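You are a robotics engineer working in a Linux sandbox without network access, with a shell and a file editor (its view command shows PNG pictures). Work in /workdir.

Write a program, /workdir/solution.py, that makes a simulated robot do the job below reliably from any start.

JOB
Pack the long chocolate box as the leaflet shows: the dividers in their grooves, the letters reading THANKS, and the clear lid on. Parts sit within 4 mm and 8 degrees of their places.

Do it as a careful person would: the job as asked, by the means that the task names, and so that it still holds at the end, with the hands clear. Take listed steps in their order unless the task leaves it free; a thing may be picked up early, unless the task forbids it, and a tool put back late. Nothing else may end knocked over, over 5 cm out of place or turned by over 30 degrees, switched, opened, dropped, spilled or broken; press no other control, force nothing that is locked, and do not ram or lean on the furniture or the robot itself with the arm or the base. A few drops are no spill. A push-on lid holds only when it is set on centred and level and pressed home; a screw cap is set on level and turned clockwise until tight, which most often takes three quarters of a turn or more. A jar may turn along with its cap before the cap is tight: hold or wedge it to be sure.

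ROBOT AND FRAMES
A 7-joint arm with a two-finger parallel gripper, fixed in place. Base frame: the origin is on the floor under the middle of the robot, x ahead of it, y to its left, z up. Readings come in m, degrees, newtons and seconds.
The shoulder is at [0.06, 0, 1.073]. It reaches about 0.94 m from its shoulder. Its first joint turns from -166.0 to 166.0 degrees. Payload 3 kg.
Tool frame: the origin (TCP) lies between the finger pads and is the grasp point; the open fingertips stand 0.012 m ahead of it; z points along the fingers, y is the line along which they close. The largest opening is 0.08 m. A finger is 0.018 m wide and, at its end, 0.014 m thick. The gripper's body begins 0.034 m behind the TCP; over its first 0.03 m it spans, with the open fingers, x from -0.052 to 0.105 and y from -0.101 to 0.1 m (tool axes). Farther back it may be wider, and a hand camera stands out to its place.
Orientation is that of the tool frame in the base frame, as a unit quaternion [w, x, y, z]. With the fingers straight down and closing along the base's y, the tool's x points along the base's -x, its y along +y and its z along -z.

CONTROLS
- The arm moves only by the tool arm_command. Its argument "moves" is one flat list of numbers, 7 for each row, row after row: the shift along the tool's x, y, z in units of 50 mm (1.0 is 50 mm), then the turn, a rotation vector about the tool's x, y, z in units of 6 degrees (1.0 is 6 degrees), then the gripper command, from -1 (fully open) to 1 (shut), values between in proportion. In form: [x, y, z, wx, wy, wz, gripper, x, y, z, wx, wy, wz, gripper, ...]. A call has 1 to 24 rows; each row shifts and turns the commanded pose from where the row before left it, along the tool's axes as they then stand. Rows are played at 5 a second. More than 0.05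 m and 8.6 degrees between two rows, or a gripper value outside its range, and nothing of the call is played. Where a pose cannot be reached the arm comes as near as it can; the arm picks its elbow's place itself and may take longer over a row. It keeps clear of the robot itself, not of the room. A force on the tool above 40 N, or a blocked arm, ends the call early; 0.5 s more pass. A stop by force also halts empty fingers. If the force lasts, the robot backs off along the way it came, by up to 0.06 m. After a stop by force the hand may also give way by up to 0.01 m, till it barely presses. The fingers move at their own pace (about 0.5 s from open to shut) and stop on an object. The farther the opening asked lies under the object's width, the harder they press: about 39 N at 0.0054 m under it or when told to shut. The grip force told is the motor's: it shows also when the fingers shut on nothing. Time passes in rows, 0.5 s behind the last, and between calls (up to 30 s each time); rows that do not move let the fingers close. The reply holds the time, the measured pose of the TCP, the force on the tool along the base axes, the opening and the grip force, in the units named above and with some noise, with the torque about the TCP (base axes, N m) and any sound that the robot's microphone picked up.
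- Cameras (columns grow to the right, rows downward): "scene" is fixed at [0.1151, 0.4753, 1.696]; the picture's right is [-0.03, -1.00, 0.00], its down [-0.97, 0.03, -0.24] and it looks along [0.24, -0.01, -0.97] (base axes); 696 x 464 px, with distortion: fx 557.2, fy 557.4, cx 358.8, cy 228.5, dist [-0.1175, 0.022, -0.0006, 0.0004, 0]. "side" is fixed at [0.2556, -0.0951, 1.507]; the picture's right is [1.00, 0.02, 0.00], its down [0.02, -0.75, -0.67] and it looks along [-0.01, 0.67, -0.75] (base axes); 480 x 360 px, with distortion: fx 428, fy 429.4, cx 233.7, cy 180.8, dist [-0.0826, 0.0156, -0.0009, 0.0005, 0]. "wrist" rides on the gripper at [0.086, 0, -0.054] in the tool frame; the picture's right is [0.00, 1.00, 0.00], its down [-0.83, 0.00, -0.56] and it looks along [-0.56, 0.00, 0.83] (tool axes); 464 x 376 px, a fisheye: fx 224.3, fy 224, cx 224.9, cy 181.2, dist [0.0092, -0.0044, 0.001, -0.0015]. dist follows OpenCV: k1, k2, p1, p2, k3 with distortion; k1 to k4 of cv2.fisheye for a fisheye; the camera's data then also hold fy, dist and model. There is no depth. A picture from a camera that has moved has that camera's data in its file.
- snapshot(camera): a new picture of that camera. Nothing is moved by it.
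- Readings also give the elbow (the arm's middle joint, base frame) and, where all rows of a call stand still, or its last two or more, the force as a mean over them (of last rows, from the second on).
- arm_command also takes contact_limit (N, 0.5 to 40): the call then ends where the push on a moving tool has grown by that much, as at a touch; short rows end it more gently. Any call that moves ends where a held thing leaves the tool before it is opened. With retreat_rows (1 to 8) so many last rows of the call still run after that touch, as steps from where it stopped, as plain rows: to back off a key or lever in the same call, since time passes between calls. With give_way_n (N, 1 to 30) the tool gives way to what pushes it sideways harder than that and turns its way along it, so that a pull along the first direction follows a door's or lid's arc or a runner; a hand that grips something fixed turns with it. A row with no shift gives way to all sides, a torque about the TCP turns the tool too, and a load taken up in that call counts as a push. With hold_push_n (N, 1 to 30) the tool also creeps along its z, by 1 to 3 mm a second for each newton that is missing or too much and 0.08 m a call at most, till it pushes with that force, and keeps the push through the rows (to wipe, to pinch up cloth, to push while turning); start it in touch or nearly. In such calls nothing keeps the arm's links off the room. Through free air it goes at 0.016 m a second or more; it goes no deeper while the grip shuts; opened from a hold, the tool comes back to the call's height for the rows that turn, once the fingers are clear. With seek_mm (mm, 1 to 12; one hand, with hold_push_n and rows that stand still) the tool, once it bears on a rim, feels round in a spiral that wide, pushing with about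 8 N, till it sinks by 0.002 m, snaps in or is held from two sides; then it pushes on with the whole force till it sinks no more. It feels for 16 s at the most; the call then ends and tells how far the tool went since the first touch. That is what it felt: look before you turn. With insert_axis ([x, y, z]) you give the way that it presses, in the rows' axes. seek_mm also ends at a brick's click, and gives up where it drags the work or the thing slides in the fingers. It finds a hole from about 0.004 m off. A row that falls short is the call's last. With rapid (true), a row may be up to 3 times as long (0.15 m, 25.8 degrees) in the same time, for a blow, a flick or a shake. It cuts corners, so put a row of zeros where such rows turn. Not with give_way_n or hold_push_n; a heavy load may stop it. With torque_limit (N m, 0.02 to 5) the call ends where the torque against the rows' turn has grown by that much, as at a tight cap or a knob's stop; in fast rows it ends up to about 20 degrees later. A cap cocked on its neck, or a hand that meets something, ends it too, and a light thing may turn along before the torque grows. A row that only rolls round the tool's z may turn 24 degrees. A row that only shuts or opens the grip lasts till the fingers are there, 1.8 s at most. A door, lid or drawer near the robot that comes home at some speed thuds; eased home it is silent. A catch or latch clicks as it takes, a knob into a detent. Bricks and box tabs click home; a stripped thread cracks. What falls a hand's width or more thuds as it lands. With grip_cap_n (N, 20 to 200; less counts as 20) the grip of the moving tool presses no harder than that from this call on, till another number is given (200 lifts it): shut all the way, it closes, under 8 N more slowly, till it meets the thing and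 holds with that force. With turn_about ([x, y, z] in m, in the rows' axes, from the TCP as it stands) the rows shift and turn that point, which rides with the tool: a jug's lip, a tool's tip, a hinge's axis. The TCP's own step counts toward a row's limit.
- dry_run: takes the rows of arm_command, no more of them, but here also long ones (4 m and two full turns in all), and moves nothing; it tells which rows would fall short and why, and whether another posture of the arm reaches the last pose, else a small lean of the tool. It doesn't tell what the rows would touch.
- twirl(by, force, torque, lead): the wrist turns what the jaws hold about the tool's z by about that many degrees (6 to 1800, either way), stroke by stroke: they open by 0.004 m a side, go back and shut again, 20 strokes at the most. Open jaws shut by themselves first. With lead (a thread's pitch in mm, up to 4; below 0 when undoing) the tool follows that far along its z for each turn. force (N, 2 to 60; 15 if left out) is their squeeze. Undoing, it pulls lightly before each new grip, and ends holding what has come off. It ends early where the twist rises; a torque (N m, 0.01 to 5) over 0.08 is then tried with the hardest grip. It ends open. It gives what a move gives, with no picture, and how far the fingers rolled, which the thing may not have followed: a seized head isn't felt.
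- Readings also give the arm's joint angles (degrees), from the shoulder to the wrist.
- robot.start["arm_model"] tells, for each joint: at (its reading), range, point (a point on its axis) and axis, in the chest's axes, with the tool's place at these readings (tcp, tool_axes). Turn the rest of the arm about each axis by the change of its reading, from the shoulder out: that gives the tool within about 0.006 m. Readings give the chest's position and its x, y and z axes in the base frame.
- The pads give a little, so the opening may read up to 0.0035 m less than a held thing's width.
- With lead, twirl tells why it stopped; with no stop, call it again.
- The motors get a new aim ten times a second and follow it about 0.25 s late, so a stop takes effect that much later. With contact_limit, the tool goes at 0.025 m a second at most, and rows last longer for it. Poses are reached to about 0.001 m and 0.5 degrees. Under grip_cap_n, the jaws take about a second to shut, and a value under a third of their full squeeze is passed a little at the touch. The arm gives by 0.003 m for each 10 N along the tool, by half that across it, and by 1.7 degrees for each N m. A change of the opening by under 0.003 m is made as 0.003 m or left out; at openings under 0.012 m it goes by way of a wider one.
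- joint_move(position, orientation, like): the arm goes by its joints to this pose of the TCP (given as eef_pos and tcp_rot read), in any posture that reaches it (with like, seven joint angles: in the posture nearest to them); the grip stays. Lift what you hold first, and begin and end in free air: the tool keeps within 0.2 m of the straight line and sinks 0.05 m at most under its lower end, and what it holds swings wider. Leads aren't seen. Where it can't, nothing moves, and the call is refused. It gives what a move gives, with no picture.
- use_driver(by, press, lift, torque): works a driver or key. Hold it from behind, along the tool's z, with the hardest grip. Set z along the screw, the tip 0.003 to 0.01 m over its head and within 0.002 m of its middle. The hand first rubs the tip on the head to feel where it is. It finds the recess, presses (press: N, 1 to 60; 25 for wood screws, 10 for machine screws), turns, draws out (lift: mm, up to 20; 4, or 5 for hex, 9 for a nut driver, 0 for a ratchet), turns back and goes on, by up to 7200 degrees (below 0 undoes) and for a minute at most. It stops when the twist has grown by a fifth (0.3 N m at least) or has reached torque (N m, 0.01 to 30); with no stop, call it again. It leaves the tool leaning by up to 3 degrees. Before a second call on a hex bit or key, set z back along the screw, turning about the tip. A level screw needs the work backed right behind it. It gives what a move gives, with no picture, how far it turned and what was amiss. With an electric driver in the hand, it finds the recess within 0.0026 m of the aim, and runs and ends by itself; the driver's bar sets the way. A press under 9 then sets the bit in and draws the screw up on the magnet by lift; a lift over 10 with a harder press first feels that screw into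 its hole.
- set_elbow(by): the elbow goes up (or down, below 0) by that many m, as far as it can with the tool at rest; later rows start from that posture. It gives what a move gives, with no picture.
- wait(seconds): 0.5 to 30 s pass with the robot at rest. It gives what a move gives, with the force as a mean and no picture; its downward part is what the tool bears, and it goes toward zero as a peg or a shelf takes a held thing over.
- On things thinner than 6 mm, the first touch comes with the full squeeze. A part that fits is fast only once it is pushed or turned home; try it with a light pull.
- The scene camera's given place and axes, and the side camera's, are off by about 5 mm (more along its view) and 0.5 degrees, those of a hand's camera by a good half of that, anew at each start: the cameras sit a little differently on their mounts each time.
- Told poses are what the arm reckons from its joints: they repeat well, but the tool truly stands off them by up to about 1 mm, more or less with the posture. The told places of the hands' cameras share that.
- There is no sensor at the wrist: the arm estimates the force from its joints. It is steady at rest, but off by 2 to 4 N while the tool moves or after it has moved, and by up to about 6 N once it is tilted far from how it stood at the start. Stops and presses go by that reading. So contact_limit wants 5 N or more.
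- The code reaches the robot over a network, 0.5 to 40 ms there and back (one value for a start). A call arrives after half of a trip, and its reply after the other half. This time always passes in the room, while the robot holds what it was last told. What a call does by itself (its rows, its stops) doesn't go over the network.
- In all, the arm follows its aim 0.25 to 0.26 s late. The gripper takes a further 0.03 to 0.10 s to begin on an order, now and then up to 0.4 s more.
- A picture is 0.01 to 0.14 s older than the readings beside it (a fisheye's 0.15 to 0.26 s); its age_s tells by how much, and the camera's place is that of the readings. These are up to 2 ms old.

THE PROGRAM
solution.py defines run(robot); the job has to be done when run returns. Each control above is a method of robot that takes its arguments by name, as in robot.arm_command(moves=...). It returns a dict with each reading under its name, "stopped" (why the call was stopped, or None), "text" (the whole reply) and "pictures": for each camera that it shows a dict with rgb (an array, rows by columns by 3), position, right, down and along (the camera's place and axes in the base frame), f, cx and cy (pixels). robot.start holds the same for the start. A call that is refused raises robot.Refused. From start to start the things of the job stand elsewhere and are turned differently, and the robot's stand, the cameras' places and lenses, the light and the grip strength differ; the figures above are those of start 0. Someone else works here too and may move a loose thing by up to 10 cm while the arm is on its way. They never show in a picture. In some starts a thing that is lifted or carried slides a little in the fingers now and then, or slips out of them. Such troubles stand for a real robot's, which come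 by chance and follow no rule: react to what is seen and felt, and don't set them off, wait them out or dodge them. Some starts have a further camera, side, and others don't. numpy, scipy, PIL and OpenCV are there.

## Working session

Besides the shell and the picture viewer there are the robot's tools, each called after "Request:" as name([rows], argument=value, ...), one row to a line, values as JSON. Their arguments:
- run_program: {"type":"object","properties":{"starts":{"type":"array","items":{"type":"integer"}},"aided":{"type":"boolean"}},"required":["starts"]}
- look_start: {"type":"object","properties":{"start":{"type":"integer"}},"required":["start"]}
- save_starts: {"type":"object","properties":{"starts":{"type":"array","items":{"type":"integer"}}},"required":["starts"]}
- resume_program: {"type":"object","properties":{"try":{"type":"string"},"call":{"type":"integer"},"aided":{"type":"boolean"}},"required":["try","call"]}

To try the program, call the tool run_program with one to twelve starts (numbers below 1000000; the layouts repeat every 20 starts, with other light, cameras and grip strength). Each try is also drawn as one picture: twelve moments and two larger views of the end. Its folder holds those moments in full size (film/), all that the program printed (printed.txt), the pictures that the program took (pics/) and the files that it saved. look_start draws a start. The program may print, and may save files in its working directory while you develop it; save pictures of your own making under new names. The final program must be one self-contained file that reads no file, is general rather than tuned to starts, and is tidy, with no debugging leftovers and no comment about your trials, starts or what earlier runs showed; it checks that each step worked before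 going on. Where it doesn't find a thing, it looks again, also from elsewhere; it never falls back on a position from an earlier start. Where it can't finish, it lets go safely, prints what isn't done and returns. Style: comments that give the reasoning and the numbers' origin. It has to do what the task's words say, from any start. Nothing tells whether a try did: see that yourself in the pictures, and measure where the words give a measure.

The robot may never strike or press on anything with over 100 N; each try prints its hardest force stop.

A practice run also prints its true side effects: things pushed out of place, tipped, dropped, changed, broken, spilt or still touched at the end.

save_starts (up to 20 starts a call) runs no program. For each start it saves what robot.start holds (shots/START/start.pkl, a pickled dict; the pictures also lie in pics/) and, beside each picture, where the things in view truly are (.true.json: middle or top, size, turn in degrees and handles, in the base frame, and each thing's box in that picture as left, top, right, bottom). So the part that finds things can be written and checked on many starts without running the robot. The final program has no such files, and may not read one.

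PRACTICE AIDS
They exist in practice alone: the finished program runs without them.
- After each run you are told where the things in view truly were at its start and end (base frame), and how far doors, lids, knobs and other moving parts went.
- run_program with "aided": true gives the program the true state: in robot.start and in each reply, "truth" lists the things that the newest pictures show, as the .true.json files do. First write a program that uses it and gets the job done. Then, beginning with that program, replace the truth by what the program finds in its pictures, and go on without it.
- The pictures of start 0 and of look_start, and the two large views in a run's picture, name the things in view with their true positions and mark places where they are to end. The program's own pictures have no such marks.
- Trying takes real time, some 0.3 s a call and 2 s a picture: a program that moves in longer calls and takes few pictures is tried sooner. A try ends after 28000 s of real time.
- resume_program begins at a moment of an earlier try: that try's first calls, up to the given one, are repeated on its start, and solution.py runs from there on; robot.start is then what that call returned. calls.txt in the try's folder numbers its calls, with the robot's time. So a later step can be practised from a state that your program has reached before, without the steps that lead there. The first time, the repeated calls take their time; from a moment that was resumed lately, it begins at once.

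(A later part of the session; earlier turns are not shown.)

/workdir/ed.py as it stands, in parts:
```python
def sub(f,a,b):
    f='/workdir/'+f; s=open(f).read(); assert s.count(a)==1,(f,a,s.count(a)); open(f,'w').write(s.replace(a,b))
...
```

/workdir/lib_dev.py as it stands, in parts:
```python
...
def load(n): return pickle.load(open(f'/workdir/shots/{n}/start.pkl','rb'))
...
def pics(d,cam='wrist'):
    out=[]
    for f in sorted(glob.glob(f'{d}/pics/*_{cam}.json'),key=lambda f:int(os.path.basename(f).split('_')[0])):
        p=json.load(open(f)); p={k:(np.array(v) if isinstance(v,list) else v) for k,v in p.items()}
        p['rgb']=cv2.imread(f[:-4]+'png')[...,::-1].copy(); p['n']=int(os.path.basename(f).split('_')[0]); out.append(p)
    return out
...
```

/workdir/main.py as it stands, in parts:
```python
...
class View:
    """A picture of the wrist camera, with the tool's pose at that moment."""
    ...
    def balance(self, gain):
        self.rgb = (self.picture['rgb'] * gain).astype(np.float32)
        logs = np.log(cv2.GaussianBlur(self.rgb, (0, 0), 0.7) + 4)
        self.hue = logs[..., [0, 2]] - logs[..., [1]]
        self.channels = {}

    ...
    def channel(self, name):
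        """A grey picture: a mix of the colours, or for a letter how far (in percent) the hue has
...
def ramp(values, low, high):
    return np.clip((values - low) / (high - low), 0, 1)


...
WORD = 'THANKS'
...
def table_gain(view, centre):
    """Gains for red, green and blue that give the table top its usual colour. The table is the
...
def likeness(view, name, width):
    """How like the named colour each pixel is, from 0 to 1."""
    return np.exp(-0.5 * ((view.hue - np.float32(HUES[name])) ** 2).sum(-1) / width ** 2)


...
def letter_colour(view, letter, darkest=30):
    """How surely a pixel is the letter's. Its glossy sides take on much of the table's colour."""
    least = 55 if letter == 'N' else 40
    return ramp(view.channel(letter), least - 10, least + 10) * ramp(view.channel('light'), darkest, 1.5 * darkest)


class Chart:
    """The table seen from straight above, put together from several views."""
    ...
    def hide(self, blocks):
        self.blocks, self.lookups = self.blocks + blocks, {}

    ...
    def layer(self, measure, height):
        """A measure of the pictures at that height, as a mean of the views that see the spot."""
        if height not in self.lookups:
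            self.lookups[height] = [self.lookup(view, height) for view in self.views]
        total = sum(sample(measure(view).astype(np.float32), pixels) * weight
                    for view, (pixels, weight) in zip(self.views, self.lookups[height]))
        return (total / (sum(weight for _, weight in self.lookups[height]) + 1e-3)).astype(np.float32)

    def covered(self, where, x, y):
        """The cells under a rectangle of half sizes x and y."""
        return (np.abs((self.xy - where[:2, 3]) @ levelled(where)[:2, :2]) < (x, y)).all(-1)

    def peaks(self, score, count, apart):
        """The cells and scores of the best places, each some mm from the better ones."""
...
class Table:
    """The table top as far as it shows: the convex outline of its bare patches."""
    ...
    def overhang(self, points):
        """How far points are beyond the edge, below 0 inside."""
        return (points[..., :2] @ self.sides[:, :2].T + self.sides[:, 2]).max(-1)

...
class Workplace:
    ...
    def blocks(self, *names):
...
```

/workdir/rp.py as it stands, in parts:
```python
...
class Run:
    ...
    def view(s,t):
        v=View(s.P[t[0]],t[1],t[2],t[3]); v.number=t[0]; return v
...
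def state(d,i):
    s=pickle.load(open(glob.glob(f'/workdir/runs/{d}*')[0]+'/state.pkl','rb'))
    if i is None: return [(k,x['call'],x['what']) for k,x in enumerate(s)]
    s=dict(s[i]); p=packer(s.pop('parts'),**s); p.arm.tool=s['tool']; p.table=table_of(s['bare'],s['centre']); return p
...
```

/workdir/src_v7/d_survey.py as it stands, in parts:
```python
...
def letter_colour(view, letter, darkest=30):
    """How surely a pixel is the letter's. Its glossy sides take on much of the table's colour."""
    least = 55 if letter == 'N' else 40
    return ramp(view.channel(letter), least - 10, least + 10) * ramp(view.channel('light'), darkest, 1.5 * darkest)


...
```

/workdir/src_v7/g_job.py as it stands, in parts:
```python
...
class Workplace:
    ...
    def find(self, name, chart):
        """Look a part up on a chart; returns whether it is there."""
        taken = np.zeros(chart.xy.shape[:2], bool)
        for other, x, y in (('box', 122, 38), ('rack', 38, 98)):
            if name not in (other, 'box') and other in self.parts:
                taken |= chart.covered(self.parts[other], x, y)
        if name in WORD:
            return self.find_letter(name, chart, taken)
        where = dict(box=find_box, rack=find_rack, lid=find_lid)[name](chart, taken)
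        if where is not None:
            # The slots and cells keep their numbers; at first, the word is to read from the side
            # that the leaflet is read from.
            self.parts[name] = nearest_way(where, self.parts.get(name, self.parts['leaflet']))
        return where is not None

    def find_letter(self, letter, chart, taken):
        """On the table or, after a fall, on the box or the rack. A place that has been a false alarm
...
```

View /workdir/v/a.png

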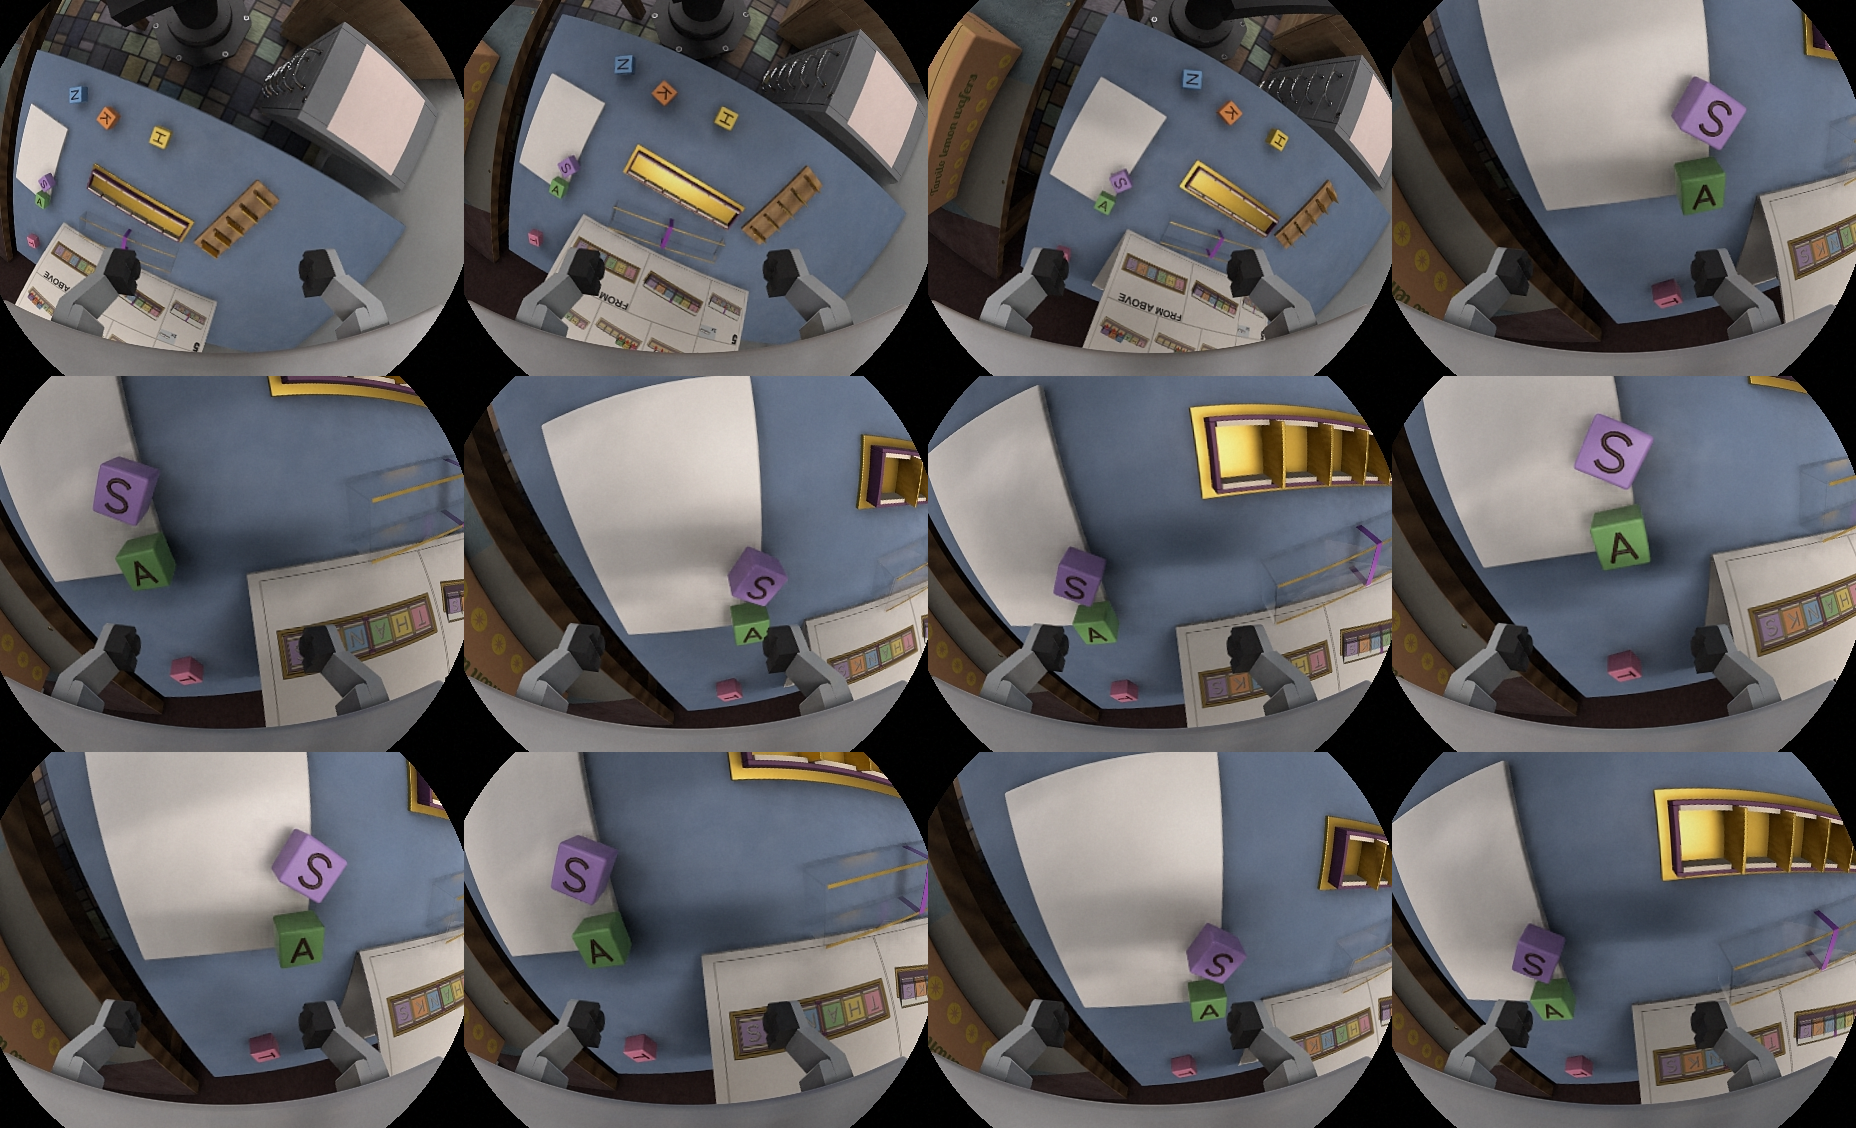

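```bash
cd /workdir && sed -n 1,130p src/b_vision.py; cat lib_dev.py; ls shots | wc -l; ls *.py
```

```text
# ------------------------------------------------------------------------------------- pictures

# The wrist camera in the tool frame, as told; the true mount is a few mm off (see calibrate).
MOUNT = pose((85.6, -0.4, -52.9), np.array([[0, 1, 0], [-0.8268, 0, -0.5625], [-0.5625, 0, 0.8268]]).T)

# Colours as (log red/green, log blue/green), once the picture is balanced so that the table top
# has TABLE_RGB. Shadows and exposure leave such ratios alone.
TABLE_RGB = np.array([95.0, 115.0, 145.0])
HUES = dict(table=(-0.19, 0.23), white=(-0.02, 0.03), gold=(0.18, -0.88), wood=(0.24, -0.35),
            plum=(0.45, 0.3), ribbon=(0.55, 0.75), T=(0.4, 0.21), H=(0.09, -0.68),
            A=(-0.3, -0.36), N=(-0.33, 0.32), K=(0.42, -0.46), S=(0.19, 0.42))
# Mixes of red, green and blue that bring out the edges between the parts' colours.
MIXES = dict(light=(0.33, 0.34, 0.33), blue=(0, 0, 1), green=(0, 1, 0), yellow=(0.4, 0.4, -0.8),
             gold=(0, 0.65, -1), warm=(0.6, 0, -0.6), violet=(0.5, -1, 0.5))


def hand_blocks(opening):
    """The fingers and the hand's body in the tool frame."""
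    blocks = [Block((-28, -102, -100), (28, 102, -34))]
    for side in (1, -1):
        pad = opening / 2
        blocks += [Block((-9.5, side * pad, -8), (9.5, side * (pad + 14), 12)),
                   Block((-10.5, side * (pad + 3), -20), (10.5, side * (pad + 21), -8)),
                   Block((-11.5, side * (pad + 8), -34), (11.5, side * (pad + 28), -20))]
    return blocks


class View:
    """A picture of the wrist camera, with the tool's pose at that moment."""

    def __init__(self, picture, opening, mount, gain):
        axes = np.column_stack([picture[name] for name in ('right', 'down', 'along')])
        told = pose(np.multiply(picture['position'], 1000) - (0, 0, TABLE_HEIGHT),
                    Rotation.from_matrix(axes).as_matrix())
        self.tool = told @ inv(MOUNT)
        self.mount = mount
        self.picture = picture
        self.hand = [block.moved(self.tool) for block in hand_blocks(opening)]
        self.balance(gain)

    def balance(self, gain):
        self.rgb = (self.picture['rgb'] * gain).astype(np.float32)
        logs = np.log(cv2.GaussianBlur(self.rgb, (0, 0), 0.7) + 4)
        self.hue = logs[..., [0, 2]] - logs[..., [1]]
        self.channels = {}

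    @property
    def camera(self):
        return self.tool @ self.mount

    def project(self, points, camera=None):
        """Pixels of points, by the fisheye model."""
        local = apply(inv(self.camera if camera is None else camera), points)
        off_axis = np.hypot(local[..., 0], local[..., 1]) + 1e-9
        angle = np.arctan2(off_axis, local[..., 2])
        lens = self.picture
        scale = angle * np.polyval([*lens['dist'][::-1], 1], angle ** 2) / off_axis
        return local[..., :2] * scale[..., None] * (lens['f'], lens['fy']) + (lens['cx'], lens['cy'])

    def sees(self, points, blocks=()):
        """Which points are in the picture, and hidden neither by the hand nor by the blocks."""
        pixels = self.project(points)
        size = np.array(self.rgb.shape[1::-1])
        seen = ((pixels > 4) & (pixels < size - 5)).all(-1)
        seen &= np.linalg.norm(pixels - size / 2, axis=-1) < 225      # the lens's round field
        for block in [*self.hand, *blocks]:
            seen[seen] = ~block.hides(points[seen], self.camera[:3, 3])
        return seen

    def channel(self, name):
        """A grey picture: a mix of the colours, or for a letter how far (in percent) the hue has
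        gone from that of the table or board towards the letter's."""
        if name not in self.channels:
            if name in MIXES:
                image = self.rgb @ np.float32(MIXES[name])
            else:
                ways = [np.subtract(HUES[name], HUES[ground]) for ground in ('table', 'white')]
                offset = self.hue - HUES[name]
                image = 100 + 100 * np.min([offset @ way / (way @ way) for way in ways], 0)
                aside = np.min([np.abs(offset @ (way[1], -way[0])) / np.linalg.norm(way) for way in ways], 0)
                image = np.clip(image, -20, 110) * (1 - ramp(aside, 0.14, 0.3))
            self.channels[name] = image.astype(np.float32)
        return self.channels[name]

    def be_picky(self, letter):
        """On the box or the rack, H and K have to be told from gold and wood. By this measure of
        redness H has 0, gold 0.05 to 0.2, wood 0.15 to 0.23, and K 0.35."""
        redness = self.hue @ np.float32((1, 0.12))
        keep = dict(H=1 - ramp(redness, 0.03, 0.06), K=ramp(redness, 0.23, 0.29)).get(letter, 1)
        self.channels[letter] = self.channel(letter) * keep


def ramp(values, low, high):
    return np.clip((values - low) / (high - low), 0, 1)


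def sample(image, pixels):
    """The image's values at a two-dimensional array of pixels."""
    return cv2.remap(image, pixels.astype(np.float32), None, cv2.INTER_LINEAR,
                     borderMode=cv2.BORDER_REPLICATE)


# --------------------------------------------------------------------------------- edge fitting

class Model:
    """A part's visible edges as sample points, and the blocks that it is made of."""

    def __init__(self, edges, blocks=()):
        """An edge is (from, to, samples, the direction in which the channel grows, channel). One
        that shows only as part of the outline adds the normals of its two faces."""
        rows = [(np.add(a, np.subtract(b, a) * (i + 0.5) / count), np.subtract(b, a), rising, name,
                 faces or np.zeros((2, 3)))
                for a, b, count, rising, name, *faces in edges for i in range(count)]
        self.points, self.along, self.rising, self.names, self.faces = map(np.array, zip(*rows))
        self.along = self.along / np.linalg.norm(self.along, axis=1, keepdims=True)
        self.blocks = list(blocks)

    def at(self, where):
        return [block.moved(where) for block in self.blocks]


def outline(x, y, z, channel, sign, counts):
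    """The four edges of a level rectangle; the channel grows outward for sign 1."""
    edges = []
    for s in (1, -1):
        edges += [((2 - x, s * y, z), (x - 2, s * y, z), counts[0], (0, s * sign, 0), channel),
                  ((s * x, 2 - y, z), (s * x, y - 2, z), counts[1], (s * sign, 0, 0), channel)]
    return edges

import pickle, json, numpy as np, cv2
def load(n): return pickle.load(open(f'/workdir/shots/{n}/start.pkl','rb'))
def truth(n,c='scene'): return json.load(open(f'/workdir/shots/{n}/pics/000_{c}.true.json'))['things']
def save(name,im): cv2.imwrite('/workdir/v/'+name,cv2.cvtColor(np.ascontiguousarray(im).astype(np.uint8),cv2.COLOR_RGB2BGR))
def up(im,k): return cv2.resize(im,None,fx=k,fy=k,interpolation=cv2.INTER_CUBIC)
from scipy.spatial.transform import Rotation as Rot
def Rq(q): return Rot.from_quat([q[1],q[2],q[3],q[0]]).as_matrix()
def grid(ims,n):
    ims=list(ims)
    while len(ims)%n: ims.append(np.zeros_like(ims[0]))
    return np.vstack([np.hstack(ims[i:i+n]) for i in range(0,len(ims),n)])
import glob,os
def rundir(k): return sorted(glob.glob(f'/workdir/runs/{k:03d}_*'))
def pics(d,cam='wrist'):
    out=[]
    for f in sorted(glob.glob(f'{d}/pics/*_{cam}.json'),key=lambda f:int(os.path.basename(f).split('_')[0])):
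        p=json.load(open(f)); p={k:(np.array(v) if isinstance(v,list) else v) for k,v in p.items()}
        p['rgb']=cv2.imread(f[:-4]+'png')[...,::-1].copy(); p['n']=int(os.path.basename(f).split('_')[0]); out.append(p)
    return out
def alltruth(n):
    d={}
    for k in (n%20,n%20+20,n%20+40):
        for c in ('scene','side','wrist'):
            for t in truth(k,c):
                if 'yaw' in t: d[(t['name'],tuple(t['centre']))]=t
    return list(d.values())
60
build.py
c1.py
drops_lib.py
ed.py
ld_lib.py
lib_dev.py
ls.py
m1.py
m2.py
main.py
meas.py
mkcards.py
p1.py
rp.py
show.py
solution.py
t.py
t146.py
t2.py
t3.py
t4.py
t5.py
t9.py
t_let.py
t_survey.py
tbare.py
tcards.py
tcover.py
tfar.py
tfk.py
theld.py
thook.py
tld.py
tout.py
tplan.py
```

```bash
cd /workdir && cat > tcol.py <<'EOF'
from rp import *
import sys
old=M.letter_colour
def new(view,letter,darkest=30):
    rival=np.max([likeness(view,o,0.1) for o in WORD if o!=letter],0)
    return old(view,letter,darkest)*(1-ramp(rival,0.2,0.5))
def scores(ch,L,allowed):
    colour = ch.layer(lambda view: M.letter_colour(view, L), 22)
    s=(cv2.blur(colour, (11, 11))-1.5*cv2.blur(colour, (27, 27)))*allowed
    return [(ch.xy[c],v) for c,v in ch.peaks(s,2,40)]
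for d in sorted(glob.glob('runs/03[0-3]_*'))[-20:]:
    if not os.path.exists(d+'/state.pkl'): continue
    d=os.path.basename(d); S=pickle.load(open(f'runs/{d}/state.pkl','rb'))
    if len(S)<2 or 'centre' not in S[1]: continue
    p=state(d,1); P=pics('runs/'+d)[1:4]; V=[View(q,80,p.mount,1) for q in P]
    for v in V: v.balance(table_gain(v,v.tool[:2,3]))
    ch=Chart(V,p.centre); ch.hide(p.blocks('leaflet')[:1]); T=Table(ch)
    allowed=(T.overhang(ch.xy)<15)&~ch.covered(p.parts['box'],122,38)&~ch.covered(p.parts['rack'],38,98)
    out=d
    for L in WORD:
        M.letter_colour=old; a=scores(ch,L,allowed); M.letter_colour=new; b=scores(ch,L,allowed)
        out+=f" | {L} {a[0][1]:.2f} {a[1][1]:.2f}>{b[0][1]:.2f} {b[1][1]:.2f}"+(' MOVED' if np.linalg.norm(a[0][0]-b[0][0])>10 else '')
    print(out)
EOF
python tcol.py
```

```text
030_start137 | T 0.62 0.50>0.62 0.02 | H 0.59 0.06>0.59 0.06 | A 0.56 0.03>0.56 0.03 | N 0.49 0.00>0.49 0.00 | K 0.55 0.02>0.55 0.02 | S 0.56 0.33>0.56 0.33
030_start138 | T 0.60 0.12>0.60 0.03 | H 0.44 0.03>0.44 0.03 | A 0.58 0.07>0.58 0.07 | N 0.35 0.00>0.35 0.00 | K 0.46 0.07>0.46 0.07 | S 0.51 0.36>0.51 0.36
030_start139 | T 0.60 0.39>0.61 0.03 | H 0.63 0.29>0.63 0.29 | A 0.45 0.05>0.45 0.05 | N 0.52 0.00>0.52 0.00 | K 0.61 0.04>0.61 0.04 | S 0.55 0.39>0.55 0.39
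031_start144 | T 0.53 0.22>0.54 0.02 | H 0.51 0.05>0.51 0.05 | A 0.58 0.02>0.58 0.02 | N 0.48 0.00>0.48 0.00 | K 0.59 0.03>0.59 0.03 | S 0.58 0.37>0.58 0.37
031_start146 | T 0.60 0.48>0.60 0.02 | H 0.63 0.09>0.63 0.09 | A 0.35 0.07>0.35 0.07 | N 0.41 0.00>0.41 0.00 | K 0.54 0.03>0.54 0.03 | S 0.57 0.34>0.57 0.34
031_start149 | T 0.43 0.29>0.43 0.02 | H 0.58 0.04>0.58 0.04 | A 0.51 0.04>0.51 0.04 | N 0.50 0.00>0.50 0.00 | K 0.61 0.01>0.61 0.01 | S 0.55 0.39>0.55 0.39
031_start156 | T 0.59 0.16>0.60 0.01 | H 0.59 0.19>0.59 0.19 | A 0.59 0.07>0.59 0.07 | N 0.48 0.00>0.48 0.00 | K 0.58 0.03>0.58 0.03 | S 0.60 0.36>0.60 0.36
033_start200 | T 0.59 0.35>0.60 0.02 | H 0.61 0.17>0.61 0.17 | A 0.56 0.03>0.56 0.03 | N 0.28 0.00>0.28 0.00 | K 0.59 0.01>0.59 0.01 | S 0.49 0.38>0.49 0.38
033_start201 | T 0.51 0.30>0.51 0.03 | H 0.52 0.12>0.52 0.12 | A 0.62 0.05>0.62 0.05 | N 0.50 0.00>0.50 0.00 | K 0.57 0.03>0.57 0.03 | S 0.47 0.33>0.47 0.33
033_start202 | T 0.55 0.26>0.56 0.03 | H 0.51 0.08>0.51 0.08 | A 0.59 0.03>0.59 0.03 | N 0.46 0.00>0.46 0.00 | K 0.60 0.02>0.60 0.02 | S 0.48 0.42>0.48 0.42
033_start203 | T 0.50 0.20>0.50 0.02 | H 0.64 0.06>0.64 0.06 | A 0.60 0.08>0.60 0.08 | N 0.42 0.00>0.42 0.00 | K 0.63 0.01>0.63 0.01 | S 0.58 0.38>0.58 0.38
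033_start204 | T 0.54 0.26>0.54 0.02 | H 0.49 0.04>0.49 0.04 | A 0.60 0.03>0.60 0.03 | N 0.49 0.00>0.49 0.00 | K 0.59 0.02>0.59 0.02 | S 0.58 0.33>0.58 0.33
033_start205 | T 0.58 0.32>0.58 0.02 | H 0.63 0.15>0.63 0.15 | A 0.59 0.04>0.59 0.04 | N 0.49 0.00>0.49 0.00 | K 0.52 0.05>0.52 0.05 | S 0.52 0.37>0.52 0.37
033_start206 | T 0.60 0.43>0.60 0.02 | H 0.64 0.09>0.64 0.09 | A 0.38 0.03>0.38 0.03 | N 0.45 0.00>0.45 0.00 | K 0.56 0.04>0.56 0.04 | S 0.57 0.34>0.57 0.34
033_start207 | T 0.58 0.40>0.58 0.01 | H 0.57 0.15>0.57 0.15 | A 0.62 0.05>0.62 0.05 | N 0.54 0.00>0.54 0.00 | K 0.60 0.03>0.60 0.03 | S 0.59 0.34>0.59 0.34
033_start208 | T 0.61 0.49>0.61 0.03 | H 0.59 0.08>0.59 0.08 | A 0.60 0.04>0.60 0.04 | N 0.40 0.00>0.40 0.00 | K 0.59 0.03>0.59 0.03 | S 0.58 0.31>0.58 0.31
033_start209 | T 0.38 0.36>0.37 0.03 MOVED | H 0.58 0.05>0.58 0.05 | A 0.49 0.06>0.49 0.06 | N 0.50 0.00>0.50 0.00 | K 0.60 0.01>0.60 0.01 | S 0.56 0.40>0.56 0.40
033_start210 | T 0.51 0.24>0.51 0.01 | H 0.62 0.03>0.62 0.03 | A 0.51 0.04>0.51 0.04 | N 0.43 0.00>0.43 0.00 | K 0.60 0.01>0.60 0.01 | S 0.60 0.39>0.60 0.39
033_start211 | T 0.51 0.43>0.51 0.02 | H 0.58 0.03>0.58 0.03 | A 0.61 0.03>0.61 0.03 | N 0.35 0.00>0.35 0.00 | K 0.55 0.02>0.55 0.02 | S 0.61 0.39>0.61 0.39
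```

```bash
cd /workdir && cat > p2.py <<'EOF'
from ed import *
sub('src/d_survey.py','''    """How surely a pixel is the letter's. Its glossy sides take on much of the table's colour."""
    least = 55 if letter == 'N' else 40
    return ramp(view.channel(letter), least - 10, least + 10) * ramp(view.channel('light'), darkest, 1.5 * darkest)
''','''    """How surely a pixel is the letter's. Its glossy sides take on much of the table's colour, so
    half the way to its hue is enough, unless that is the very hue of another letter."""
    least = 55 if letter == 'N' else 40
    rival = np.max([likeness(view, other, 0.1) for other in WORD if other != letter], 0)
    return (ramp(view.channel(letter), least - 10, least + 10) * (1 - ramp(rival, 0.2, 0.5))
            * ramp(view.channel('light'), darkest, 1.5 * darkest))
''')
sub('src/g_job.py','''        if name in WORD:
            return self.find_letter(name, chart, taken)
''','''        if name == 'S' and 'lid' in self.parts:     # from afar, the ribbon blurs to its colour
            taken |= chart.covered(self.parts['lid'], 18, 36)
        if name in WORD:
            return self.find_letter(name, chart, taken)
''')
EOF
python p2.py && python build.py log && sed -i 's/^    rival=.*/    rival=0/; s/for L in WORD:/allowed\&=~ch.covered(p.parts["lid"],18,36)\n    for L in "S":/' tcol.py && python tcol.py | tail -8
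```

```text
033_start204 | S 0.58 0.08>0.58 0.08
033_start205 | S 0.52 0.08>0.52 0.08
033_start206 | S 0.57 0.13>0.57 0.13
033_start207 | S 0.59 0.10>0.59 0.10
033_start208 | S 0.58 0.08>0.58 0.08
033_start209 | S 0.56 0.15>0.56 0.15
033_start210 | S 0.60 0.07>0.60 0.07
033_start211 | S 0.61 0.11>0.61 0.11
```

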